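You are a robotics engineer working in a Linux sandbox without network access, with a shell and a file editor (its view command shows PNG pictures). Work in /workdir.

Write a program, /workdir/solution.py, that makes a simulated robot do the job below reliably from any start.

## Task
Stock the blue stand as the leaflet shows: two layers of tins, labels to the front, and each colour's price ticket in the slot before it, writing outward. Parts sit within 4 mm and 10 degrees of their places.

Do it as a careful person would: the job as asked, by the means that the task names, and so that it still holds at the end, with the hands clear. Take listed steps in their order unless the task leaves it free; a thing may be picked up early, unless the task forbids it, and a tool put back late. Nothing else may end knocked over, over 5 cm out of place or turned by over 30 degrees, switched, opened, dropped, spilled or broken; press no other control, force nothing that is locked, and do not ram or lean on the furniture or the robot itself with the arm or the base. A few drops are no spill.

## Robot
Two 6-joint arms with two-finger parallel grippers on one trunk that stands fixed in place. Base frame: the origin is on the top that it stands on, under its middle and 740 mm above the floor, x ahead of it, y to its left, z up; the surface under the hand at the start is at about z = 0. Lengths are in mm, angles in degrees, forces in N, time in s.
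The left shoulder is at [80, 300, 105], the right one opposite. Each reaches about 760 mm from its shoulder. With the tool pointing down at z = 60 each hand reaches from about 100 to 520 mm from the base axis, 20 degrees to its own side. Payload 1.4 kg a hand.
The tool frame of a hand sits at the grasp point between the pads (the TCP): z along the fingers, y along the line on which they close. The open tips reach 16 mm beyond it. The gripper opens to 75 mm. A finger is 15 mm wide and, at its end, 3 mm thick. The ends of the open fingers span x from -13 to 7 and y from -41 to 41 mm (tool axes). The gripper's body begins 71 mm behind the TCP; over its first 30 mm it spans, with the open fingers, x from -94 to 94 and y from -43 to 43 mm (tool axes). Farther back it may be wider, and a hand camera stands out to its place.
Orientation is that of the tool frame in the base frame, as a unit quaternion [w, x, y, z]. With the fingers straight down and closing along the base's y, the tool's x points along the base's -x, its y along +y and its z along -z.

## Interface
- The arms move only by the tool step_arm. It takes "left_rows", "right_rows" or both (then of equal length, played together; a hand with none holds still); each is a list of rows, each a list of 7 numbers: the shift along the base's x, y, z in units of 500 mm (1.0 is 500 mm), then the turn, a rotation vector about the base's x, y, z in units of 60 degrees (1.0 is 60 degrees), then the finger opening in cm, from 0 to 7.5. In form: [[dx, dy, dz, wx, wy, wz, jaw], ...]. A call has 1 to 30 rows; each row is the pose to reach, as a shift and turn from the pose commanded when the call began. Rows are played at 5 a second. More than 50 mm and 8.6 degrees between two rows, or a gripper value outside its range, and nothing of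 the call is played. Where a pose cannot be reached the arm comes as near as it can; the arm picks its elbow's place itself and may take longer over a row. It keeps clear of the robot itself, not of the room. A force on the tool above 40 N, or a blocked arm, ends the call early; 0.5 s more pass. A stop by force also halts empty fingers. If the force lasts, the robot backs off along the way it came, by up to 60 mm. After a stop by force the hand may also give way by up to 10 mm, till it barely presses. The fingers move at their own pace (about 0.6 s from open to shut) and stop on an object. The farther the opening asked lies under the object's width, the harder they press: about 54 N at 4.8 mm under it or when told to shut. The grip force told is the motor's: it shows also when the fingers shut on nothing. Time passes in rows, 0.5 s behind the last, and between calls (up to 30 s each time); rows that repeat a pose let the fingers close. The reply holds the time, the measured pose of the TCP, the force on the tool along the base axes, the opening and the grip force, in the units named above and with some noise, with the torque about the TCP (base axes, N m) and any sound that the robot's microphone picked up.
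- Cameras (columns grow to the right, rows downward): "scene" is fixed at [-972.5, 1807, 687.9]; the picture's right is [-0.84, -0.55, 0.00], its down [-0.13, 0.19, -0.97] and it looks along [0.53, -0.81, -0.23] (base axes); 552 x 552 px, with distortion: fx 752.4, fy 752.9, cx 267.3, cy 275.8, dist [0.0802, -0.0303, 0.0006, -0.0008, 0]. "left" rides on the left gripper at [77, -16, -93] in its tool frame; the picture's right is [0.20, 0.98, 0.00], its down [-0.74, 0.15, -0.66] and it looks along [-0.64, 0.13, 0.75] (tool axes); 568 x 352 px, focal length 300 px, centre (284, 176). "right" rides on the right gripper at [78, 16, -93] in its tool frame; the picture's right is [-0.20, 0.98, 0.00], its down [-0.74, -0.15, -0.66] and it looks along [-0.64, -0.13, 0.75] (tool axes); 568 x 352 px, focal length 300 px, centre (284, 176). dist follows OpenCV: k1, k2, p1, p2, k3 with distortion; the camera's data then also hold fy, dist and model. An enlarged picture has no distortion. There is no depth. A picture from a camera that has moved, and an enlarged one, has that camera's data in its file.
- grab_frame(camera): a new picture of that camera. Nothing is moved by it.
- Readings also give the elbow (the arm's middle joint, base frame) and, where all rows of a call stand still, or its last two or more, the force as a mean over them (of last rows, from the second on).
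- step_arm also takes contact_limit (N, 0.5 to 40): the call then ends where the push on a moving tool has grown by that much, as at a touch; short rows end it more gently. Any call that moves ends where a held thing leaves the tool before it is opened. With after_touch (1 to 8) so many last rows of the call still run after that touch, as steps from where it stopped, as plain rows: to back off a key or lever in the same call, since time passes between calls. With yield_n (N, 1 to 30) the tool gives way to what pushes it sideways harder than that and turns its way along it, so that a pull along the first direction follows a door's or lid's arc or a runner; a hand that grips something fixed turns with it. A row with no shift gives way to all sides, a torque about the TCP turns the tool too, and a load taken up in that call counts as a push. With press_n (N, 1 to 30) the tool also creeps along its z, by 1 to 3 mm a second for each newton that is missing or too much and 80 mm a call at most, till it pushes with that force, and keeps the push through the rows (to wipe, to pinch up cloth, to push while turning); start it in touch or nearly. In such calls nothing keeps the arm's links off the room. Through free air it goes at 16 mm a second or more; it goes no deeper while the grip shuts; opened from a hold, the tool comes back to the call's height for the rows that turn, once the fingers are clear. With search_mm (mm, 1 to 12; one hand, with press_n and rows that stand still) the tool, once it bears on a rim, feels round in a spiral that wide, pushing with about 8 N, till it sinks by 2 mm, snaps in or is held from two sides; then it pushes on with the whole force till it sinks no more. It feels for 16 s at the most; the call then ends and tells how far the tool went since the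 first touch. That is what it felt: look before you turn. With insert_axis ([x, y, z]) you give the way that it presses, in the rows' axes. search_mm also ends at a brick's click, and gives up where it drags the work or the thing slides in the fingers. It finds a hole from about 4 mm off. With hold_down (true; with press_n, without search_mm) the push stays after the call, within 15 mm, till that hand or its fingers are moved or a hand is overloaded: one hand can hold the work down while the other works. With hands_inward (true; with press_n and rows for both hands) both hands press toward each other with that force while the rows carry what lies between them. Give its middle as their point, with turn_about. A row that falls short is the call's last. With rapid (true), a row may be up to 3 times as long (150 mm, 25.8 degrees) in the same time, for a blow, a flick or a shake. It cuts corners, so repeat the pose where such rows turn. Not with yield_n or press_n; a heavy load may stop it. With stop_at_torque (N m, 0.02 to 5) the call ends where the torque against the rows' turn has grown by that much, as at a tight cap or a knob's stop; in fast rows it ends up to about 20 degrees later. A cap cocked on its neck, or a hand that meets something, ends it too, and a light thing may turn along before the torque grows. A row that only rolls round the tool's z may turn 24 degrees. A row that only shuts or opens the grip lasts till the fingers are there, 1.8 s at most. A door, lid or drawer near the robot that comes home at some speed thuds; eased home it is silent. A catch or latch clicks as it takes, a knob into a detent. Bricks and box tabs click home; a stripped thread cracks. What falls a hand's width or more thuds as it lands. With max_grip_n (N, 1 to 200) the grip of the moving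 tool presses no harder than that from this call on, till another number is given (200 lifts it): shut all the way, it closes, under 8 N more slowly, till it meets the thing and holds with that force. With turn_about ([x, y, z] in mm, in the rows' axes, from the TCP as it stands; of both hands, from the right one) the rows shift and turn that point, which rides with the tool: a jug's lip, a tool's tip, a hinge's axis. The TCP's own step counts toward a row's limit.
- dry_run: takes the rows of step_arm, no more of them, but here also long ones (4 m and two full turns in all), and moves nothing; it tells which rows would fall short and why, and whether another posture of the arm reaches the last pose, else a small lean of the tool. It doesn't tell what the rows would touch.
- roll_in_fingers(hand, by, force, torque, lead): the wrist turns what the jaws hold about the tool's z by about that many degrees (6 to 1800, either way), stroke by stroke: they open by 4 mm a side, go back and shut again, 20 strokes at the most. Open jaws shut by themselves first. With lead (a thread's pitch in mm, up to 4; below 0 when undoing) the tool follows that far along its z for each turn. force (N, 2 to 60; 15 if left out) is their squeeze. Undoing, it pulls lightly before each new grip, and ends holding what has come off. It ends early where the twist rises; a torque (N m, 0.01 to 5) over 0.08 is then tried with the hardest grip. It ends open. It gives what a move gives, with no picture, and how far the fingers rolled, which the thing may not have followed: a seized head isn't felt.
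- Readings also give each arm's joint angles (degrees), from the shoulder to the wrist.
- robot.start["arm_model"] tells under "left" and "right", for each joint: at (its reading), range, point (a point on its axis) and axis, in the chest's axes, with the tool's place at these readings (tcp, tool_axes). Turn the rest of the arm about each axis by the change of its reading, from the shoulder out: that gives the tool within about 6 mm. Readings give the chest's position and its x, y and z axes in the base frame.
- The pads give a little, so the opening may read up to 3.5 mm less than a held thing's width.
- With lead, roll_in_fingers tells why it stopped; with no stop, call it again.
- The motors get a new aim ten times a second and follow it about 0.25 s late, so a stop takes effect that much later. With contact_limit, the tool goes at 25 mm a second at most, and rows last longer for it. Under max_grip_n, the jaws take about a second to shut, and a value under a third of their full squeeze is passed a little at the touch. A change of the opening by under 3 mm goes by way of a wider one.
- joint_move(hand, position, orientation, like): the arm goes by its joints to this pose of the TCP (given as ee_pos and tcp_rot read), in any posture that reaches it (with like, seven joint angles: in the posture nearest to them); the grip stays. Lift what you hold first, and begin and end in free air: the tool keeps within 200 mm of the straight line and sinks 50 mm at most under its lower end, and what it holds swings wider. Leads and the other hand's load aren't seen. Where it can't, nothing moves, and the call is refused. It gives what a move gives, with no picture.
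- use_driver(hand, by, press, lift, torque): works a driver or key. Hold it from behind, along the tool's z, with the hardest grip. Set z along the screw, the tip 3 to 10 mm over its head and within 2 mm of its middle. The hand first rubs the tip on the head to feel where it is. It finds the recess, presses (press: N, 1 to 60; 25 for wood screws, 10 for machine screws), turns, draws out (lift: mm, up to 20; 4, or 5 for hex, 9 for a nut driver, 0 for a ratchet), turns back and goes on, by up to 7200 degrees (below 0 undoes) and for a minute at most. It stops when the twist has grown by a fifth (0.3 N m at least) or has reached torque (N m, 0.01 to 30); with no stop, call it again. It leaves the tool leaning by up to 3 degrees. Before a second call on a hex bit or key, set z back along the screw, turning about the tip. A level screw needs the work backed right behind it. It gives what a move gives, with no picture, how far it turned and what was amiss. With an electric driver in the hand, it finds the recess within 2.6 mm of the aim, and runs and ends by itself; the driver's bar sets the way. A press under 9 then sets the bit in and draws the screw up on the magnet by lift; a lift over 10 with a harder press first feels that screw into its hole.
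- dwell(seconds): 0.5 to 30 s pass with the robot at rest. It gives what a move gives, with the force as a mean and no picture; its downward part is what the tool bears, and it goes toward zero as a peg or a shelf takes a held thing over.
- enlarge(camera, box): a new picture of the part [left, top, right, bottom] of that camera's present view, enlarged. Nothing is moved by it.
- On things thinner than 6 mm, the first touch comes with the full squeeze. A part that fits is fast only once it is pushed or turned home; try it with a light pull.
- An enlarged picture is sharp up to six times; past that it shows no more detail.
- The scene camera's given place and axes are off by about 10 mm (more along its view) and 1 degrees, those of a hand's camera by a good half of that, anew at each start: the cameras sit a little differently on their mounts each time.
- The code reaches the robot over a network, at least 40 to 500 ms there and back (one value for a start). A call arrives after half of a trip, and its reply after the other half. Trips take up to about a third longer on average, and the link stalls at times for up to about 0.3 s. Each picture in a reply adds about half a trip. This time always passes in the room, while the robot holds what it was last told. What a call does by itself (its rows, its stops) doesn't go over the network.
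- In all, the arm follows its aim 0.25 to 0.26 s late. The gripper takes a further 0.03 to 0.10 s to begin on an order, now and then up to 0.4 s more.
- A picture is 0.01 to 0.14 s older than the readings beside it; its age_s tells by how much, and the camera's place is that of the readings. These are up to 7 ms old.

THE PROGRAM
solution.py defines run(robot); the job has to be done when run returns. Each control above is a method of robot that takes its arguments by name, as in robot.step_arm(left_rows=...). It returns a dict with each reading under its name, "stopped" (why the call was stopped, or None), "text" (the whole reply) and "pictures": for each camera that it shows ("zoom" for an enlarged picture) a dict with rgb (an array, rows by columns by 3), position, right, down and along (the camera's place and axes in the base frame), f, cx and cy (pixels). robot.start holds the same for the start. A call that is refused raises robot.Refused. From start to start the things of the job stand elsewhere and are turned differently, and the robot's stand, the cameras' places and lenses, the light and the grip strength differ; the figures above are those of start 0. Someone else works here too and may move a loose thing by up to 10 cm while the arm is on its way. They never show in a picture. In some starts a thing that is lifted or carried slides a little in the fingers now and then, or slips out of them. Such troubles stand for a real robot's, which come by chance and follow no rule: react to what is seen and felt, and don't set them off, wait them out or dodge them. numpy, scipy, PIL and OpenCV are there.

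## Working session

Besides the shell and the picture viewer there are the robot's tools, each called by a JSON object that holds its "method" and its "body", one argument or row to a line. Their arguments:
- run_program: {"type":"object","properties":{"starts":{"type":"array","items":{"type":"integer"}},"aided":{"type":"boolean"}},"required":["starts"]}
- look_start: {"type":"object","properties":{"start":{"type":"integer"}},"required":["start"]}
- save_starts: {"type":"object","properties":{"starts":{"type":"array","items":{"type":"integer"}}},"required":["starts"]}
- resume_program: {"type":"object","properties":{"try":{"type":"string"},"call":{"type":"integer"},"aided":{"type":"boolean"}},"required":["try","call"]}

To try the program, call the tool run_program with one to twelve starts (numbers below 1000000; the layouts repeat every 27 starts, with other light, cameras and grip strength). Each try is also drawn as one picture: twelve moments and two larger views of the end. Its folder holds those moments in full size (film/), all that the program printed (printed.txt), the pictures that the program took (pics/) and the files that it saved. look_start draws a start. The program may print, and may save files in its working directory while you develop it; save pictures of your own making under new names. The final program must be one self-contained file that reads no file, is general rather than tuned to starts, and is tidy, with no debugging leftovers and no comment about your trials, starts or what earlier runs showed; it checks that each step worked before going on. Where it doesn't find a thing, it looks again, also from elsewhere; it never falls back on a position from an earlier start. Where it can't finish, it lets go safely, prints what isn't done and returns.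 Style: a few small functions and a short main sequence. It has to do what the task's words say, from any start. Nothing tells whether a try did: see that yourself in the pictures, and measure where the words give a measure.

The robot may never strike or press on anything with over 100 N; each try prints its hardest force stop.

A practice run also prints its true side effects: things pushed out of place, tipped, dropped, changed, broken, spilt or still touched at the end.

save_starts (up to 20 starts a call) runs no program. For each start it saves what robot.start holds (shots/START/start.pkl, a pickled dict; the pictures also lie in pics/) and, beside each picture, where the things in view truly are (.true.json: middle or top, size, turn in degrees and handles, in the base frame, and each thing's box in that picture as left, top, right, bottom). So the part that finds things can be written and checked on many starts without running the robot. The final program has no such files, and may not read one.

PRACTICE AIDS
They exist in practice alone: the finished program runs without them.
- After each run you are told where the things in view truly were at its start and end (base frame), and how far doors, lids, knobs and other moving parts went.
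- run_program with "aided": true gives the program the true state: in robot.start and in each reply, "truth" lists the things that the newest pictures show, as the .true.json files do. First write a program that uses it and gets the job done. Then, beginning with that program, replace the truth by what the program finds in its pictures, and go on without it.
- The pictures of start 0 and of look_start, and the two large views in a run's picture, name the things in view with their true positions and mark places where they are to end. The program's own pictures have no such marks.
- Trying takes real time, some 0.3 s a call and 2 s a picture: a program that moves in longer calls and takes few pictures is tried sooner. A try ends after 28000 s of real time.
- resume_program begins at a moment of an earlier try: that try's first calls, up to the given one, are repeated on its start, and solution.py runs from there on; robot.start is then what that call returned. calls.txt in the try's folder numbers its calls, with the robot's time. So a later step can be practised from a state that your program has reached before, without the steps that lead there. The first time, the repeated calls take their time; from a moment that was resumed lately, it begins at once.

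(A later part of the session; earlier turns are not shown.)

```bash
cd /workdir && cat src/c_things.py src/d_arm.py
```

```text
# ---------------------------------------------------------------- tins and tickets (the front of each faces its -x)

COLOURS = 'green', 'red', 'yellow', 'orange'  # from left to right, as on the leaflet
HUES, SATURATIONS = np.array([150, 2, 46, 27]), np.array([.25, .55, .62, .62])
TINTS = np.array([(-1, .6, .4), (1, -.6, -.4), (.4, .6, -1), (1, -.5, -.5)])
TIN_HALF, TIN_RADIUS, LABEL_RADIUS, LABEL_HALF, TRAY = 43.75, 26.5, 26.2, 40.1, 4
LEVELS = np.array([TRAY, FLOOR, FLOOR + 2 * TIN_HALF]) + TIN_HALF  # of a tin's middle: tray, first and second layer
AROUND = np.arange(0, 360, 5) * DEG
PULL_TURNS, PULL_Z = np.array([-1.2, -.6, 0, .6]), 41.5  # of each kind's ring pull against its label
PULL_SIDE = [(13.7, 2), (12.4, 6), (9.3, 8.6), (4.4, 9.1), (-3, 8.7), (-10.5, 7.3), (-19.5, 3.9), (-21.4, 0)]
PULL = outline(np.array([(x, s * y, PULL_Z) for s in (1, -1) for x, y in PULL_SIDE[::s]]), 3)


def kinds(rgb):
    """For each colour the kind that it belongs to, or -1."""
    hue, saturation, value = cv2.cvtColor(rgb.reshape(1, -1, 3), cv2.COLOR_RGB2HSV)[0].T
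    off = abs((hue[:, None] - HUES + 180) % 360 - 180)
    kind = off.argmin(1)
    return np.where((saturation > SATURATIONS[kind]) & (value > 25) & (off.min(1) < 30), kind, -1).reshape(rgb.shape[:-1])


def wall(azimuth, z, radius=LABEL_RADIUS):
    azimuth, z = np.broadcast_arrays(azimuth, z)
    return np.stack([-radius * np.cos(azimuth), -radius * np.sin(azimuth), z], -1)


def ring(azimuths, z, radius=LABEL_RADIUS):
    return np.c_[wall(azimuths, z, radius), wall(azimuths + np.pi / 2, 0, 1)]


def seam(azimuth, zs):
    return np.c_[wall(azimuth, zs), np.tile([0, 0, 1], (len(zs), 1))]


def field(*corners):
    """The outline of a pale field on a label, from corners given by the way round the tin and the height."""
    round_, z, _, onward, up, _ = outline(np.c_[corners, np.zeros(len(corners))], 2.5).T
    azimuths = round_ / LABEL_RADIUS
    return np.c_[wall(azimuths, z), wall(azimuths + np.pi / 2, up, onward)]


def oblong(left, right, low, high):
    return field((left, high), (right, high), (right, low), (left, low))


PANELS = np.vstack([oblong(-70.7, -40, -18, 32), oblong(41.9, 70, -18, 4.2)])
TITLE, DISC = oblong(-25.6, 25.6, 19.7, 34.7), field(*np.c_[np.sin(AROUND[::2]), np.cos(AROUND[::2])] * 15.8 - (0, 4))


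def facing(points, eye):
    """The cosine at which points on a tin's wall are seen."""
    return ((eye - points) * points * [1, 1, 0]).sum(-1) / norm(eye - points) / LABEL_RADIUS


def on_stand(T):
    return abs(T[0, 3]) < 60 and abs(T[1, 3]) < WALL_Y


def yaw(T):
    return np.arctan2(T[1, 0], T[0, 0])


def grips(depth, tilts, azimuths):
    """Tool poses in a thing's frame, by tilt and azimuth."""
    return shift(z=depth) @ grip(np.array(azimuths) * DEG, np.array(tilts)[:, None] * DEG)


class Thing:
    def __init__(self, kind, T):
        self.kind, self.pose = kind, T

    def solids(self):
        return placed(self.pose, [self.SOLID])

    def sits(self, kind, place, mm=2.5, degrees=6):
        off = to_vector(inv(place) @ self.pose)
        return self.kind == kind and norm(off[:2]) < mm and abs(off[2]) < 4 and norm(off[3:]) < degrees * DEG

    def fit(self, picture, prior, covariance, blockers):
        """Find the pose near the prior one; tells whether the picture bears it out."""
        def edges_at(M):
            edges = self.edges(picture, M)
            return edges[picture.unhidden(apply(M, edges[:, :3]), blockers, 2)]
        M = inv(picture.camera) @ prior
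        M, _, good = refine(picture, seek(picture, M, edges_at, covariance), edges_at, M, covariance, (4, 3, 2))
        self.quality = good.sum(), good.mean()
        if good.sum() > 25 and good.mean() > .5:
            self.pose = picture.camera @ M
            return True
        return False


class Tin(Thing):
    SOLID = hull([wall(AROUND[::6], z, 27.5) for z in (-TIN_HALF, TIN_HALF)])
    SKIN = wall(*grid(AROUND[::9], [-TIN_HALF, 0, TIN_HALF]).T, 27.5)
    GRIPS = grips(TIN_HALF - 22, [-50, -30, -15, 0, 10, 20, 28, 36, 50], np.arange(0, 360, 10))
    GRIP_COSTS = np.array([8, 2.5, 1.2, .6, .2, 0, .4, 1.2, 8])[:, None]
    TURNS, WIDTH, OPENING = 36, 53, 75

    def at_rest(self):
        """The nearest pose in which it stands upright."""
        x, y, z = self.pose[:3, 3]
        return shift(x, y, LEVELS[1 + (z > 100)] if on_stand(self.pose) else LEVELS[0]) @ turn(2, yaw(self.pose))

    def way_out(self, T, solids):
        """Shifts that lead from resting at T into free air: on the stand forward first, and off a lone neighbour."""
        if not on_stand(T):
            return np.array([(0, 0, 6), (0, 0, 35), (0, 0, 70), (0, 0, 105)])
        left, right = distance(solids, T[:3, 3] + [(0, 38, -30), (0, -38, -30)]) < 0
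        aside = 10 * (int(right) - int(left))
        if T[2, 3] < 100:
            return np.array([(0, 0, 6), (-22, aside, 9), (-22, aside, 55), (-22, aside, 102)])
        return np.array([(0, 0, 5), (-22, aside, 9), (-48, aside, 14), (-72, aside, 25)])

    def edges(self, picture, M):
        eye, tint = inv(M)[:3, 3], TINTS[self.kind]
        rims = [ring(AROUND, s * (TIN_HALF - .55), TIN_RADIUS) for s in (1, -1)]
        plain = [rim[(facing(rim[:, :3], eye) < 0) == (s * eye[2] > TIN_HALF)] for rim, s in zip(rims, (1, -1))]
        if norm(eye[:2]) > .3 * norm(eye):
            middle, half = np.arctan2(-eye[1], -eye[0]), np.arccos(LABEL_RADIUS / norm(eye[:2]))
            plain += [seam(middle + s * half, np.arange(-38, 39, 3)) for s in (1, -1)]
        label = tinted(np.vstack([ring(AROUND, -LABEL_HALF), ring(AROUND, LABEL_HALF) * [1, 1, 1, -1, -1, -1], PANELS,
                                  TITLE if self.kind < 2 else DISC]), tint)
        pull = (PULL.reshape(-1, 3) @ turn(2, PULL_TURNS[self.kind])[:3, :3].T).reshape(-1, 6)
        over_rim = pull[:, :3] + (eye - pull[:, :3]) * (TIN_HALF - PULL_Z) / max(eye[2] - PULL_Z, .1)
        return np.vstack([tinted(np.vstack(plain), 0), label[facing(label[:, :3], eye) > .25],
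                          tinted(pull[norm(over_rim[:, :2]) < 24], (0, .3, .7))])


def find_lids(picture, z):
    """Where round lids show at this height: a ring filter on the picture's plan view."""
    camera, ahead = picture.camera[:3, 3], picture.camera[:3, 2]
    if camera[2] < z + 40:
        return []
    corner = camera[:2] + ahead[:2] * min((camera[2] - z) / max(-ahead[2], .1), 250) - 240
    points = apply(inv(picture.camera), grid(corner[0] + np.arange(480), corner[1] + np.arange(480), [z])).reshape(480, 480, 3)
    coarse = points[2::4, 2::4]
    shown = np.kron(picture.unhidden(coarse, picture.hand) & (norm(coarse) < min(2.4 * (camera[2] - z), 450)), np.ones((4, 4)))
    down, right = np.gradient(cv2.GaussianBlur(np.log(sample(picture.rgb, picture.pixels(points)) + 25), (0, 0), .7), axis=(0, 1))
    grain = ((down + 1j * right) ** 2).sum(-1)
    offsets = np.arange(-29, 30)[:, None] + 1j * np.arange(-29, 30)
    hoop = np.clip(2.2 - abs(abs(offsets) - 26), 0, 1)
    cover = fftconvolve(shown, hoop, 'same') / hoop.sum()
    score = fftconvolve(grain / (abs(grain) + .004) * shown, hoop * np.exp(-2j * np.angle(offsets)), 'same').real
    score *= (cover > .7) / np.maximum(cover, .7) / hoop.sum()
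    return [shift(*(corner + at), z - TIN_HALF) for at in np.argwhere((score == maximum_filter(score, 41)) & (score > .4))]


def detail(image):
    return cv2.GaussianBlur(image, (0, 0), 1) - cv2.GaussianBlur(image, (0, 0), 5)


def match_pull(picture, M):
    """How well the lid matches a ring pull turned by each of the angles AROUND."""
    drawn = np.zeros((91, 91), np.float32)
    cv2.fillPoly(drawn, [np.rint(45 + 2 * PULL[:, 1::-1]).astype(np.int32)], 1)
    cv2.circle(drawn, (45, 54), 13, 0, -1)
    cv2.circle(drawn, (45, 21), 6, 0, -1)
    span = np.arange(-26.5, 27, .5)
    lid = sample(picture.rgb[..., 2], picture.pixels(apply(M, grid(span, span, [PULL_Z]))).reshape(len(span), len(span), 2))
    lid, drawn = np.tanh(8 * detail(np.log(lid + 20))), detail(drawn)
    turned = [cv2.warpAffine(drawn, cv2.getRotationMatrix2D((45, 45), angle / DEG, 1), (91, 91)) for angle in AROUND]
    return np.array([cv2.matchTemplate(lid, one, cv2.TM_CCORR).max() for one in turned]) / abs(drawn).sum()


def read_tin(picture, T, blockers):
    """The tin that stands at T: its kind from the label's colour, its turn from the ring pull. None if unclear."""
    M = inv(picture.camera) @ T
    points = wall(*grid(AROUND, np.arange(0, 39, 4)).T)
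    points = apply(M, points[facing(points, inv(M)[:3, 3]) > .25])
    points = points[picture.unhidden(points, blockers, 2)]
    if len(points) < 30 or picture.unhidden(apply(M, PULL[:, :3]), blockers).mean() < .85:
        return None
    votes = np.bincount(kinds(sample(picture.rgb, picture.pixels(points))) + 1, minlength=5)[1:]
    match = match_pull(picture, M)
    if votes.max() < max(.15 * len(points), .75 * votes.sum()) or match.max() < .35:
        return None
    tin = Tin(votes.argmax(), T @ turn(2, AROUND[match.argmax()] - PULL_TURNS[votes.argmax()]))
    return tin if tin.fit(picture, tin.pose, spread(2, 2, 2, .4, .4, 3), blockers) else None


# ---------------------------------------------------------------- an arm: its calibration, its shape and its moves

class Trouble(Exception):
    pass


# What is calibrated: the arm's base in the world (6), joint offsets (6), the camera's seat (6),
# how the joints give under the hand's weight (6), and a tin's weight as a share of the hand's (1).
USUAL = np.r_[np.zeros(18), np.array([0, 1.7, 1.3, 2.3, 5.7, 2]) * DEG / 1000, .25]
DOUBT = np.r_[40, 80, 1.5, np.array([.5, .6, 4, .1, .8, .8, 3, 3, 3]) * DEG, 6, 6, 6, np.full(3, .6 * DEG),
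              np.array([.1, 1.5, 1.5, 3, 3, 3]) * DEG / 1000, .15]
WOBBLE = spread(.7, .7, .7, .2, .2, .2)  # of the camera, about its calibrated pose
PLAY = np.array([.13, .25, .16, .23, .31, .15]) * DEG  # by which friction keeps each joint behind its aim
SAG = np.array([0, 0, 0, 0, 0, 0]) * DEG / 1000  # of each joint per mm of a tin's lever
PARKED = np.array([0, -45, 90, 90, 0, 0]) * DEG

FINGER = [(x, r, z, r) for z, r, xs in ((13, 2.5, (-8, 2)), (0, 3, (-14, 4)), (-15, 4, (-20, 5)), (-30, 6, (-28, -10, 5)),
                                        (-48, 8, (-45, -20, 4)), (-68, 11, (-78, -50, -22, 5))) for x in xs]
HAND = [(x, y, -90, 12) for x in (-76, -44, -12) for y in (-31, 0, 31)] + [
    (-44, 0, -115, 32), (-44, 0, -166, 34), (-85, 0, -118, 20), (85, -18, -103, 19), (35, -9, -120, 10)]
FOREARM = np.array([(0, 0, 0, 55), (0, 0, 85, 45), (0, 0, 170, 45)])
JOINT_BOX = np.array([(0, 0, 0, 50), (-65, 0, 74, 42), (-55, 0, 30, 40)])


def levers(frames, point):
    """The lever of a weight at this point of the tool about each joint."""
    at = apply(frames[-1], [point])[..., 0, :]
    return np.stack([(np.cross(at - F[..., :3, 3], [0, 0, -1]) * F[..., :3, axis]).sum(-1)
                     for F, (_, axis) in zip(frames, CHAIN)], -1)


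def wobble(M):
    """The camera's wobble as a covariance of the pose M of what it sees."""
    carry = to_vector(inv(M) @ from_vector(np.eye(6) * 1e-5) @ M).T * 1e5
    return carry @ WOBBLE @ carry.T


class Arm:
    """Angles and poses are the true ones, in the world's frame, unless they are called readings or aims."""

    def __init__(self, robot, name):
        self.robot, self.name, self.side = robot, name, 1 if name == 'left' else -1
        self.nominal = shift(60, 300 * self.side, 105)
        self.held, self.hold, self.jaw = None, None, 75
        self.sights, self.params, self.covariance, self.touch_up = [], USUAL, np.eye(len(USUAL)), np.eye(4)
        self.read(robot.start)
        self.aim = self.reading
        self.seat = inv(links(self.nominal, self.reading)[-1]) @ camera_pose(robot.start['pictures'][name])
        self.develop(robot.start['pictures'][name])

    def read(self, reply):
        w, *axis = reply[self.name + '_tcp_rot']
        self.reading = joints(self.nominal, pose(Rotation.from_quat(axis + [w]).as_matrix(), reply[self.name + '_ee_pos']))
        self.gap = reply[self.name + '_finger_gap']

    @property
    def load(self):
        return float(isinstance(self.held, Tin))

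    @property
    def base(self):
        return self.touch_up @ self.base_for(self.params)

    @property
    def mount(self):
        return self.seat @ from_vector(self.params[12:18])

    @property
    def angles(self):
        return self.reading + self.error(self.reading + self.params[6:12], self.load, self.params)

    @property
    def tool(self):
        return links(self.base, self.angles)[-1]

    def base_for(self, params):
        return from_vector(params[..., :6]) @ shift(-305, 50) @ self.nominal

    def error(self, angles, load, params):
        """How far the joints truly are beyond their readings."""
        frames = links(self.nominal, angles)
        weight = levers(frames, (-44, 0, -110)) + params[..., 24:] * load * levers(frames, (0, 0, 20))
        return params[..., 6:12] + params[..., 18:24] * weight

    def misfit(self, readings, loads, Ms):
        """How the stand's expected poses differ from the seen ones, and the derivatives by the parameters."""
        params = self.params + np.vstack([0 * DOUBT, np.diag(DOUBT) * 1e-4])[:, None]
        angles = readings + self.error(readings + params[..., 6:12], loads, params)
        cameras = links(self.base_for(params), angles)[-1] @ self.seat @ from_vector(params[..., 12:18])
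        off = to_vector(inv(cameras @ Ms))
        return off[0], (off[1:] - off[0]).transpose(1, 2, 0) * 1e4

    def calibrate(self):
        readings, loads, Ms, weights = map(np.array, zip(*self.sights))
        for _ in range(3 if len(Ms) < 20 else 1):
            off, J = self.misfit(readings, loads, Ms)
            trust = weights / (1 + off[:, None] @ weights @ off[..., None] / 20)
            self.covariance = np.linalg.inv(np.eye(len(USUAL)) + (J.transpose(0, 2, 1) @ trust @ J).sum(0))
            slope = (self.params - USUAL) / DOUBT + (off[:, None] @ trust @ J).sum(0)[0]
            self.params = self.params - self.covariance @ slope * DOUBT

    def develop(self, data):
        self.picture = Picture(data, self.tool @ self.mount, placed(inv(self.mount), self.hand_solids()))
        return self.picture

    def snap(self, things):
        """A picture. Where it shows the stand, that improves the calibration and sets the arm right hereabouts."""
        data = self.robot.grab_frame(camera=self.name)['pictures'][self.name]
        self.reading, self.touch_up = joints(self.nominal, camera_pose(data) @ inv(self.seat)), np.eye(4)
        picture = self.develop(data)
        M = inv(picture.camera)
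        J = self.misfit(self.reading[None], self.load, M)[1][0]
        doubt = J @ self.covariance @ J.T + wobble(M)
        M, information, good = fit_stand(picture, doubt, blockers(picture, things))
        if good.sum() > 40 and good.mean() > .55:
            weight = np.linalg.inv(4 * np.linalg.inv(information + 1e-3 * np.linalg.inv(doubt)) + wobble(M))
            self.sights.append((self.reading, [self.load], M, weight))
            self.calibrate()
            self.touch_up = inv(self.tool @ self.mount @ M)
            picture.camera = inv(M)
        return picture

    def hand_solids(self):
        finger = np.vstack([box((-11, 0, 15), (5, 3, 16)), box((-80, 0, -80), (10, 20, -64))]) + [0, self.gap / 2, 0]
        return [hull(finger), hull(finger * [1, -1, 1]), block((-90, -60, -105), (0, 60, -72))]

    def spheres(self, angles, gap, carried=np.zeros((0, 3))):
        """Middles and radii of spheres that cover the arm from the elbow on, with what it carries."""
        frames, finger = links(self.base, angles), np.array(FINGER) + [0, gap / 2, 0, 0]
        hand = np.vstack([finger, finger * [1, -1, 1, 1], np.array(HAND) * [1, self.side, 1, 1]])
        parts = (frames[2], FOREARM), (frames[3], JOINT_BOX), (frames[-1], hand)
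        middles = [apply(F, part[:, :3]) for F, part in parts] + [apply(frames[-1], carried)]
        return np.concatenate(middles, -2), np.r_[FOREARM[:, 3], JOINT_BOX[:, 3], hand[:, 3], np.zeros(carried.shape[-2])]

    def margin(self, angles):
        return np.minimum(margin(angles), margin(angles - self.params[6:12]))

    def reach(self, T, pivot=None):
        """Angles for tool poses. Those out of reach lean outward about the pivot as little as will do."""
        pivot = (T[..., :3, 3] if pivot is None else pivot)[..., None, :]
        out = pivot - self.base[:3, 3]
        frame = pose(np.eye(3), pivot) @ turn(2, np.arctan2(out[..., 1], out[..., 0]))
        angles = joints(self.base, frame @ turn(1, -np.arange(0, 25, 3) * DEG) @ inv(frame) @ T[..., None, :, :])
        first = np.minimum(self.margin(angles), 2.5).argmax(-1)
        return np.take_along_axis(angles, first[..., None, None], -2)[..., 0, :]

    def play(self, aims, **options):
        start, T = links(self.nominal, self.aim)[-1], links(self.nominal, aims)[-1]
        rows = np.c_[(T - start)[:, :3, 3] / 500, to_vector(T @ inv(start))[:, 3:] / (60 * DEG), [self.jaw / 10] * len(T)]
        reply = self.robot.step_arm(**{self.name + '_rows': rows.tolist()}, **options)
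        self.read(reply)
        self.aim = self.reading if reply['stopped'] else aims[-1]
        if self.held:
            self.held.pose = self.tool @ inv(self.hold)
        if reply['stopped']:
            raise Trouble(reply['stopped'])

    def follow(self, path, pace=28, touching=False):
        """Go through these angles, easing in and out and leading each joint by its play and its sag."""
        path = np.vstack([self.angles, path])
        path = np.vstack([np.linspace(a, b, 8, endpoint=False) for a, b in zip(path, path[1:])] + [path[-1]])
        tools = links(self.base, path)[-1]
        steps = to_vector(inv(tools[:-1]) @ tools[1:])
        arc = np.r_[0, np.cumsum(np.maximum(norm(steps[:, :3]), 330 * norm(steps[:, 3:])) + 1e-9)]
        calls = int(arc[-1] / pace / 28) + 1
        share = np.linspace(0, 1, int(arc[-1] / pace / calls) + 3)
        for call in range(calls):
            along = arc[-1] * (call + share ** 2 * (3 - 2 * share)) / calls
            angles = np.transpose([np.interp(along, arc, column) for column in path.T])
            lead = PLAY * np.tanh(np.diff(angles, axis=0) / (.004 * DEG))
            lead -= SAG * self.load * levers(links(self.nominal, angles[1:]), (0, 0, 20))
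            self.play(angles[1:] - self.error(angles[1:], self.load, self.params) + lead)
            if not touching:
                self.aim = self.reading + lead[-1] + np.clip((self.aim - self.reading - lead[-1]) / 2, -.1 * DEG, .1 * DEG)

    def settle(self, T, within, tries=4):
        """Bring the TCP this near to its place."""
        for _ in range(tries):
            if norm((self.tool - T)[:3, 3]) < within:
                return
            self.follow(joints(self.base, T), 4)
        if norm((self.tool - T)[:3, 3]) > 4:
            raise Trouble('the hand does not get to its place')

    def set_jaw(self, opening, **options):
        if opening != self.jaw:
            self.jaw = opening
            self.play(self.aim[None], **options)


def blockers(picture, things, but=None):
    """What may hide something in the picture, in the camera's frame."""
    near = [t for t in things if t is not but and norm(t.pose[:3, 3] - picture.camera[:3, 3]) < 600]
    return picture.hand + placed(inv(picture.camera), [solid for thing in near for solid in thing.solids()])
```

```bash
cd /workdir && cat src/e_plan.py src/f_job.py dev/hooks.py dev/mk.sh
```

```text
# ---------------------------------------------------------------- keeping clear of the room, and planning

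FAR = 2000
ROOM = [block((-FAR, -FAR, -FAR), (FAR, FAR, 2)),  # the table, its side and back walls, the next display and its leaflet
        block((-FAR, -FAR, 0), (FAR, -526, FAR)), block((405, -FAR, 0), (FAR, FAR, FAR)),
        block((-180, 528, 0), (FAR, FAR, 150)), block((125, 590, 0), (FAR, FAR, 380)),
        hull(prism([(115, 0), (115, 95), (270, 355), (410, 355), (410, 0)], -225, 225)),  # the leaflet and the stand
        block((-81, -240, 0), (75, 240, 21)), block((60, -240, 0), (75, 240, 97))] + BLUE_SOLIDS[4:]
GOODS = block((-FAR, -FAR, 0), (FAR, FAR, 93))  # free moves stay above all that may stand on the table
UNSEEN = [block((-FAR, -FAR, 0), (FAR, FAR, 130)), block((-FAR, -FAR, 0), (FAR, -410, FAR)),
          block((80, -FAR, 0), (FAR, FAR, 320)), block((-FAR, 500, 0), (FAR, FAR, FAR))]  # till the stand is found


def obstacles(arm, things, but=None):
    """The room, the things, the camera post, this arm's foot and the other arm, parked."""
    robot = [block((-60, -60, 0), (60, 60, FAR)), block((10, 300 * arm.side - 50, 0), (110, 300 * arm.side + 50, 150)),
             block((-170, -300 * arm.side - 70, 0), (130, -300 * arm.side + 70, 540)),
             block((60, -300 * arm.side - 70, 235), (255, -300 * arm.side + 70, 540))]
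    return (ROOM + placed(arm.base @ inv(arm.nominal), robot) + ([] if arm.sights else UNSEEN)
            + [solid for thing in things if thing is not but and thing is not arm.held for solid in thing.solids()])


def clearance(arm, angles, solids, gap, *carried):
    middles, radii = arm.spheres(angles, gap, *carried)
    return distance(solids, middles) - radii


def route(arm, goal, solids):
    """A clear path to the goal angles: straight if that will do, else a curve bent by two control points."""
    carried = [apply(inv(arm.hold), arm.held.SKIN)] if arm.held else []
    share = np.linspace(0, 1, 26)[:, None]
    straight, gap = arm.angles + share * (goal - arm.angles), max(arm.gap, arm.jaw)
    first, last = clearance(arm, straight[[0, -1]], solids, gap, *carried).min(-1)
    needed = np.minimum(np.minimum(first + 60 * share, last + 60 * (1 - share)) - 1, 22)[:, 0]
    bends, scatter = np.zeros((1, 2, 6)), np.array([12, 16, 16, 20, 20, 25]) * DEG
    for _ in range(9):
        paths = straight + 3 * share * (1 - share) * ((1 - share) * bends[:, :1] + share * bends[:, 1:])
        short = np.maximum(needed - clearance(arm, paths, solids, gap, *carried).min(-1),
                           3 * (min(2, *arm.margin(straight[[0, -1]])) - arm.margin(paths))).clip(0)
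        order = np.argsort(short.sum(1) + short.max(1) * 5 + 20 * norm(bends).sum(1))
        if short[order[0]].max() < 3:
            return paths[order[0]]
        best = bends[order[:5]]
        scatter = scatter if len(bends) == 1 else .55 * scatter + .45 * best.std(0)
        bends = np.r_[best[:1], best.mean(0) + scatter * RNG.normal(size=(50, 2, 6))]
    return None


def travel(arm, goal, things):
    """Go to the goal angles through free air, if need be by way of a high posture."""
    solids = obstacles(arm, things) + [GOODS]
    for high in [None] + [np.r_[swing, -25 * DEG, 80 * DEG, 80 * DEG, 0, goal[5]] for swing in (arm.angles[0], goal[0])]:
        path = None if high is None else route(arm, high, solids)
        if path is not None:
            arm.follow(path)
        path = route(arm, goal, solids)
        if path is not None:
            return arm.follow(path)
    raise Trouble('there is no clear way')


def best_view(arm, targets, weights, things, taken, far):
    """Angles, unlike those taken, from which the camera sees most of the weighted targets; and which it sees."""
    angles = RNG.uniform([-80, -55, 30, 110, -45, -108], [80, 50, 135, 190, 45, 108], (4000, 6)) * DEG
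    angles[:, 3] -= angles[:, 1] + angles[:, 2]
    tools = links(arm.base, angles)[-1]
    usable = (arm.margin(angles) > 4) & (tools[:, 2, 3] > 130)
    angles, cameras = angles[usable], tools[usable] @ arm.mount
    points = apply(inv(cameras), targets)
    seen = (norm(points) < far) & (cameras[:, None, 2, 3] - targets[:, 2] > .55 * norm(points))
    seen &= arm.picture.inside(arm.picture.pixels(points), 30)
    seen[seen] = arm.picture.unhidden(points[seen], placed(inv(arm.mount), arm.hand_solids()), 20)
    score = seen @ weights * np.prod([1 - np.exp(-2 * norm(angles - one) ** 2) for one in taken], 0)
    order = np.argsort(-score)[:400]
    clear = clearance(arm, angles[order], obstacles(arm, things) + [GOODS], arm.gap).min(-1) > 28
    return angles[order[clear.argmax()]] if clear.any() else PARKED, seen[order[clear.argmax()]]


def ways(arm, thing, T, holds, solids):
    """For a thing at rest at T with the tool at holds in its frame: the angles along which the
    open hand leaves it, and those along which the hand takes it away. Both begin at the grasp."""
    tools = T @ holds
    rise = np.array([0, 15, 38, max(55, 125 - T[2, 3] - thing.GRIPS[0, 0, 2, 3])])
    back = tools[..., None, :2, 2] * np.array([[0], [0], [0], [-rise[-1]]])
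    shifts = np.vstack([[0, 0, 0], thing.way_out(T, solids)])
    foot = T[..., None, :3, 3] + shifts - [0, 0, 30]
    return (arm.reach(shift(back[..., 0], back[..., 1], rise) @ tools[..., None, :, :]),
            arm.reach(shift(*shifts.T) @ tools[..., None, :, :], foot))


def grip_costs(arm, thing, T, holds, solids, spare):
    """How awkward it is to take or leave the thing at T with each hold; infinite where it cannot be done."""
    costs = np.full(holds.shape[:-2], np.inf)
    near = arm.margin(joints(arm.base, shift(z=np.array([-3, 9])) @ (T @ holds)[..., None, :, :])).min(-1)
    able = near > spare / 2
    if able.any():
        empty, laden = ways(arm, thing, T, holds[able], solids)
        room = clearance(arm, empty[:, [0, 2, 3]], solids, thing.OPENING).min((1, 2))
        laden_room = clearance(arm, laden[:, 1:], solids, thing.WIDTH, apply(inv(holds[able]), thing.SKIN)[:, None])
        laden_room[..., -len(thing.SKIN):] += 8
        room = np.minimum(room, laden_room.min((1, 2)))
        fit = (room > spare) & (arm.margin(np.concatenate([empty, laden], 1)).min(1) > spare / 2)
        costs[able] = np.where(fit, 6 * np.exp(-room.clip(0) / 5) + 3 * np.exp(-near[able] / 4), np.inf)
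    return costs


class Plan:
    """The cheapest way to bring a thing to its place, if need be by setting it down at spots and taking it anew."""

    def __init__(self, arms, thing, place, spots, things):
        self.arms, self.thing, self.things, self.spots = arms, thing, things, [place] + spots
        tables = np.array([[self.costs(arm, T, thing.GRIPS) for T in self.spots] for arm in arms])
        tables = np.stack([np.roll(tables, -k, -1) for k in range(thing.TURNS)], 2)  # arm, spot, turn, tilt, azimuth
        self.to_go = np.full(tables.shape[1:3], np.inf)
        for _ in range(4):
            self.to_go[0, 0] = 0
            self.held_costs = 4 + thing.GRIP_COSTS + (tables + self.to_go[..., None, None]).min((1, 2))
            self.to_go = (tables + self.held_costs[:, None, None]).min((0, 3, 4))
        self.to_go[0, 0] = 0

    def costs(self, arm, T, holds, spare=4):
        return grip_costs(arm, self.thing, T, holds, obstacles(arm, self.things, self.thing), spare)

    def taking(self):
        """The whole cost, and the arm and hold with which to take the thing where it is."""
        costs = self.held_costs + [self.costs(arm, self.thing.pose, self.thing.GRIPS) for arm in self.arms]
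        costs += RNG.uniform(0, .05, costs.shape)
        arm, tilt, azimuth = np.unravel_index(costs.argmin(), costs.shape)
        return costs.min(), self.arms[arm], self.thing.GRIPS[tilt, azimuth]

    def leaving(self, arm):
        """Where to set the thing down, as the arm holds it now."""
        turns = turn(2, np.arange(self.thing.TURNS) * 2 * np.pi / self.thing.TURNS)
        costs = self.to_go + [self.costs(arm, T, turns @ arm.hold, 1) for T in self.spots]
        if np.isinf(costs.min()):
            raise Trouble('there is nowhere to set it down')
        spot, k = np.unravel_index(costs.argmin(), costs.shape)
        return self.spots[spot] @ turns[k]


# ---------------------------------------------------------------- the job

TRAYS = grid(np.arange(-170, 200, 40), np.arange(270, 490, 40), [91])


class Job:
    def __init__(self, robot):
        self.arms, self.things = [Arm(robot, name) for name in ('left', 'right')], []

    def all(self, shape, kind=None):
        return [t for t in self.things if isinstance(t, shape) and kind in (None, t.kind)]

    def go(self, arm, angles, jaw=None):
        """Move one arm; the other is parked first."""
        for other in self.arms:
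            if other is not arm and abs(other.angles - PARKED).max() > 8 * DEG:
                travel(other, PARKED, self.things)
        arm.set_jaw(arm.jaw if jaw is None else jaw)
        travel(arm, angles, self.things)

    def discover(self, picture, levels):
        """Add the tins in the picture that are not known yet."""
        lids = [T for z in levels for T in find_lids(picture, z + TIN_HALF)
                if on_stand(T) == (z > LEVELS[0]) and abs(T[1, 3]) < 530]
        new = [Tin(None, T) for T in lids if all(norm((t.pose - T)[:3, 3]) > 12 for t in self.things)]
        for lid in new:
            tin = read_tin(picture, lid.pose, blockers(picture, self.things + new, lid))
            if tin:
                self.things[:] = [t for t in self.things if norm((t.pose - tin.pose)[:3, 3]) > 45] + [tin]

    def locate(self, arm, thing):
        """Measure where a resting thing is: from here, else from elsewhere. One that is not there is forgotten."""
        taken = []
        while True:
            picture = arm.snap(self.things)
            if thing.fit(picture, thing.at_rest(), spread(3, 3, 1, .5, .5, 4), blockers(picture, self.things, thing)):
                return picture
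            self.discover(picture, [thing.at_rest()[2, 3]])
            if thing not in self.things:
                return picture
            if len(taken) == 2:
                self.things.remove(thing)
                return picture
            top = apply(thing.pose, thing.SKIN[thing.SKIN[:, 2] >= 0])
            taken.append(best_view(arm, top, np.ones(len(top)), self.things, taken, 230)[0])
            self.go(arm, taken[-1])

    def survey(self, arm, targets, views, far, done=lambda: False):
        """Look at the targets from various sides."""
        weights, taken = np.ones(len(targets)), []
        while len(taken) < views and not done():
            angles, seen = best_view(arm, targets, weights, self.things, taken, far)
            taken.append(angles)
            weights[seen] *= .4
            self.go(arm, angles, 8)
            picture = arm.snap(self.things)
            if len(arm.sights) > 4:
                self.discover(picture, LEVELS[:1])

    def take(self, arm, thing, hold):
        """Look again from just above the thing, grip it and lift it clear. False if it is not where it was."""
        before, solids = thing.pose, obstacles(arm, self.things, thing)
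        self.go(arm, ways(arm, thing, before, hold, solids)[0][-1], thing.OPENING)
        there = arm.tool
        self.discover(self.locate(arm, thing), [thing.at_rest()[2, 3]])
        if thing not in self.things or not thing.sits(thing.kind, before, 7, 10) or norm((arm.tool - there)[:3, 3]) > 12:
            return False
        empty, laden = ways(arm, thing, thing.pose, hold, solids)
        arm.follow(empty[-2::-1], 10)
        arm.settle(thing.pose @ hold, 1)
        arm.set_jaw(0)
        if abs(arm.gap - thing.WIDTH) > 4:
            raise Trouble('the grip missed')
        arm.held, arm.hold = thing, inv(thing.pose) @ arm.tool
        arm.hold = arm.hold @ shift(y=inv(arm.hold)[1, 3])
        arm.follow(laden[1:], 14)
        return True

    def check_hold(self, arm):
        """See how the held thing lies in the fingers."""
        picture, thing = arm.snap(self.things), arm.held
        for doubt in spread(2, 2, 3, 2, 2, 3), spread(7, 7, 10, 9, 9, 8):
            if thing.fit(picture, arm.tool @ inv(arm.hold), doubt, picture.hand):
                arm.hold = inv(thing.pose) @ arm.tool
                return

    def leave(self, arm, plan):
        """Set the held thing down where the plan says, let go, and see where it came to rest."""
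        thing, solids, T = arm.held, obstacles(arm, self.things), None
        for _ in range(4):
            earlier, T = T, plan.leaving(arm)
            if earlier is not None and np.allclose(earlier, T):
                break
            self.go(arm, ways(arm, thing, T, arm.hold, solids)[1][-1])
            self.check_hold(arm)
        shifts = thing.way_out(T, solids)
        arm.follow(ways(arm, thing, T, arm.hold, solids)[1][-2:1:-1], 12)
        arm.settle(shift(*shifts[1]) @ T @ arm.hold, 1.5)
        self.check_hold(arm)
        arm.follow(joints(arm.base, shift(*shifts[0]) @ T @ arm.hold), 5)
        arm.settle(shift(*shifts[0]) @ T @ arm.hold, .6)
        arm.follow(joints(arm.base, shift(z=-2) @ T @ arm.hold), 2.5, touching=True)
        hold, arm.held, thing.pose = arm.hold, None, T
        arm.set_jaw(thing.OPENING)
        arm.follow(ways(arm, thing, T, hold, solids)[0][1:], 12)
        self.locate(arm, thing)

    def fill(self, shape, kind, place, later):
        """Bring a thing of this kind to its place; later are the places that are still free."""
        for _ in range(10):
            if any(thing.sits(kind, place) for thing in self.all(shape)):
                return
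            loose = [t for t in self.all(shape, kind) if not t.pose[2, 3] < place[2, 3] - 40 or not on_stand(t.pose)]
            started = [t for t in loose if on_stand(t.pose) and any(norm((t.pose - T)[:3, 3]) < 27 for T in [place] + later)]
            if not started and all(on_stand(t.pose) for t in loose):
                for arm in self.arms:
                    self.survey(arm, TRAYS * [1, arm.side, 1], 8, 330, lambda: len(self.all(Tin, kind)) == 4)
                continue
            options = []
            for thing in started or [t for t in loose if not on_stand(t.pose)]:
                spots = [T for T in later + [thing.at_rest()] if not any(
                    t is not thing and norm((t.pose - T)[:3, 3]) < 50 for t in self.things)]
                plan = Plan(self.arms, thing, place, spots, self.things)
                cost, arm, hold = plan.taking()
                options.append((cost - (place[2, 3] < 100) * abs((thing.pose - place)[1, 3]) / 30, plan, arm, hold))
            cost, plan, arm, hold = min(options, key=lambda option: option[0])
            if np.isinf(cost):
                raise Trouble('no way')
            try:
                if self.take(arm, plan.thing, hold):
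                    self.leave(arm, plan)
            except Trouble as trouble:
                print(trouble)
                if arm.held or arm.tool[2, 3] > 130:
                    raise
                arm.set_jaw(75)
                arm.follow(arm.reach(shift(z=60) @ arm.tool), 12)
        raise Trouble('gave up')


def wake(arm):
    """From wherever the hand is: up, a little inward, and into the parked posture."""
    swing, raised = arm.angles[0], shift(z=30) @ arm.tool
    higher = shift(*(raised[:3, 3] + (-25 * np.cos(swing), -25 * np.sin(swing), 60))) @ grip(swing, 25 * DEG)
    arm.follow([joints(arm.base, raised), joints(arm.base, higher), np.r_[swing, np.array([-25, 85, 80, 0, 0]) * DEG]])
    arm.follow(PARKED)


def run(robot):
    job = Job(robot)
    for arm in job.arms:
        wake(arm)
    for arm in job.arms:
        job.survey(arm, grid([-80, -20, 60], np.linspace(-260, 260, 11), [20]), 9, 520)
        job.survey(arm, TRAYS * [1, arm.side, 1], 8, 330, lambda: sum(t.pose[1, 3] * arm.side > 0 for t in job.things) >= 8)
    middle = np.mean([arm.base[1, 3] for arm in job.arms])
    columns = sorted(range(8), key=lambda k: -abs((3.5 - k) * PITCH - middle))
    for z in LEVELS[1:]:
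        places = [shift(0, (3.5 - k) * PITCH, z) for k in columns]
        for i, k in enumerate(columns):
            job.fill(Tin, k // 2, places[i], places[i + 1:])
    for arm in job.arms:
        job.go(arm, PARKED)


# ---- development hooks
import pickle, time, traceback
np.set_printoptions(precision=1, suppress=True, linewidth=200)
LOG, NOW = [], dict(t=0, n=0, truth=None, job=None, age=0)
class Spy:
    def __init__(s, robot): s.r, s.start, s.Refused = robot, robot.start, robot.Refused
    def __getattr__(s, name):
        def call(**k):
            NOW['n'] += 1; o = getattr(s.r, name)(**k); NOW['t'] = o.get('t', NOW['t'])
            if name == 'grab_frame':
                t = o.get('truth'); NOW['truth'] = t['things'] if isinstance(t, dict) else t
            else: NOW['o'] = {a: b for a, b in o.items() if a not in ('pictures', 'truth')}
            if o.get('stopped'): say('STOP', o['stopped'])
            return o
        return call
SAY = open('say.txt', 'w')
def say(*a): print('%4d %3d' % (NOW['t'], NOW['n']), *a, flush=True, file=SAY)
def brief(T): return '(%.1f %.1f %.1f y%.1f t%.1f)' % (*T[:3, 3], yaw(T) / DEG, np.arccos(min(T[2, 2], 1)) / DEG)
def wrap(cls, name):
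    def deco(g):
        f = getattr(cls, name); setattr(cls, name, lambda *a, **k: g(f, *a, **k))
    return deco
@wrap(Job, '__init__')
def _(f, s, robot): f(s, robot); NOW['job'] = s
@wrap(Arm, 'snap')
def _(f, s, things):
    n = len(s.sights); p = f(s, things); p.n = NOW['n']
    LOG.append(dict(e='snap', n=NOW['n'], t=NOW['t'], arm=s.name, reading=s.reading, params=s.params, camera=p.camera, tool=s.tool, mount=s.mount, seat=s.seat, gap=s.gap, sight=s.sights[-1] if len(s.sights) > n else None,
                    touch=s.touch_up, held=s.held and s.held.kind, hold=s.hold, truth=NOW['truth'], things=[(type(t).__name__, t.kind, t.pose) for t in things]))
    return p
@wrap(Arm, 'play')
def _(f, s, aims, **k):
    before = s.reading, s.aim
    try: f(s, aims, **k)
    finally: LOG.append(dict(e='play', n=NOW['n'], arm=s.name, before=before, aims=aims, reading=s.reading, load=s.load, o=NOW.get('o'), tool=s.tool))
@wrap(Thing, 'fit')
def _(f, s, picture, prior, cov, bl):
    r = f(s, picture, prior, cov, bl)
    LOG.append(dict(e='fit', n=picture.n, shape=type(s).__name__, kind=s.kind, prior=prior, pose=s.pose, ok=r, q=s.quality, held=any(a.held is s for a in NOW['job'].arms), cov=cov))
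    return r
@wrap(Job, 'take')
def _(f, s, arm, thing, hold):
    b = thing.pose; r = f(s, arm, thing, hold)
    say('take', arm.name[0], type(thing).__name__, COLOURS[thing.kind], brief(b), 'tilt %.0f' % (np.arcsin(-hold[2, 0]) / DEG), r, 'gap', arm.gap); return r
@wrap(Job, 'check_hold')
def _(f, s, arm):
    b = arm.hold; r = f(s, arm); say('   hold', to_vector(b @ inv(arm.hold)) / np.repeat([1, DEG], 3), np.round(arm.held.quality, 2), 'touch', (arm.tool - inv(arm.touch_up) @ arm.tool)[:3, 3]); return r
@wrap(Job, 'leave')
def _(f, s, arm, plan):
    t = arm.held; r = f(s, arm, plan); say('   left at', brief(t.pose), np.round(t.quality, 2), 'OK' if t.sits(t.kind, plan.spots[0]) else 'not home', '' if t in s.things else 'LOST'); return r
@wrap(Job, 'survey')
def _(f, s, arm, *a, **k):
    r = f(s, arm, *a, **k); say('survey', arm.name, len(arm.sights), 'sights', [len(s.all(Tin, k)) for k in range(4)], arm.base[:3, 3], arm.params[7:12] / DEG, arm.params[12:15]); return r
_run = run
def run(robot):
    try: _run(Spy(robot))
    except Exception: say(traceback.format_exc()[-1500:]); print(traceback.format_exc(limit=-1)[-150:])
    say('cpu %.0f' % time.process_time()); pickle.dump(LOG, open('log.pkl', 'wb'))
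cd /workdir; cat src/[a-z]_*.py > solution.py; [ "$1" = final ] || cat dev/hooks.py >> solution.py; python3 -m py_compile solution.py; rm -rf __pycache__; wc -l solution.py
```

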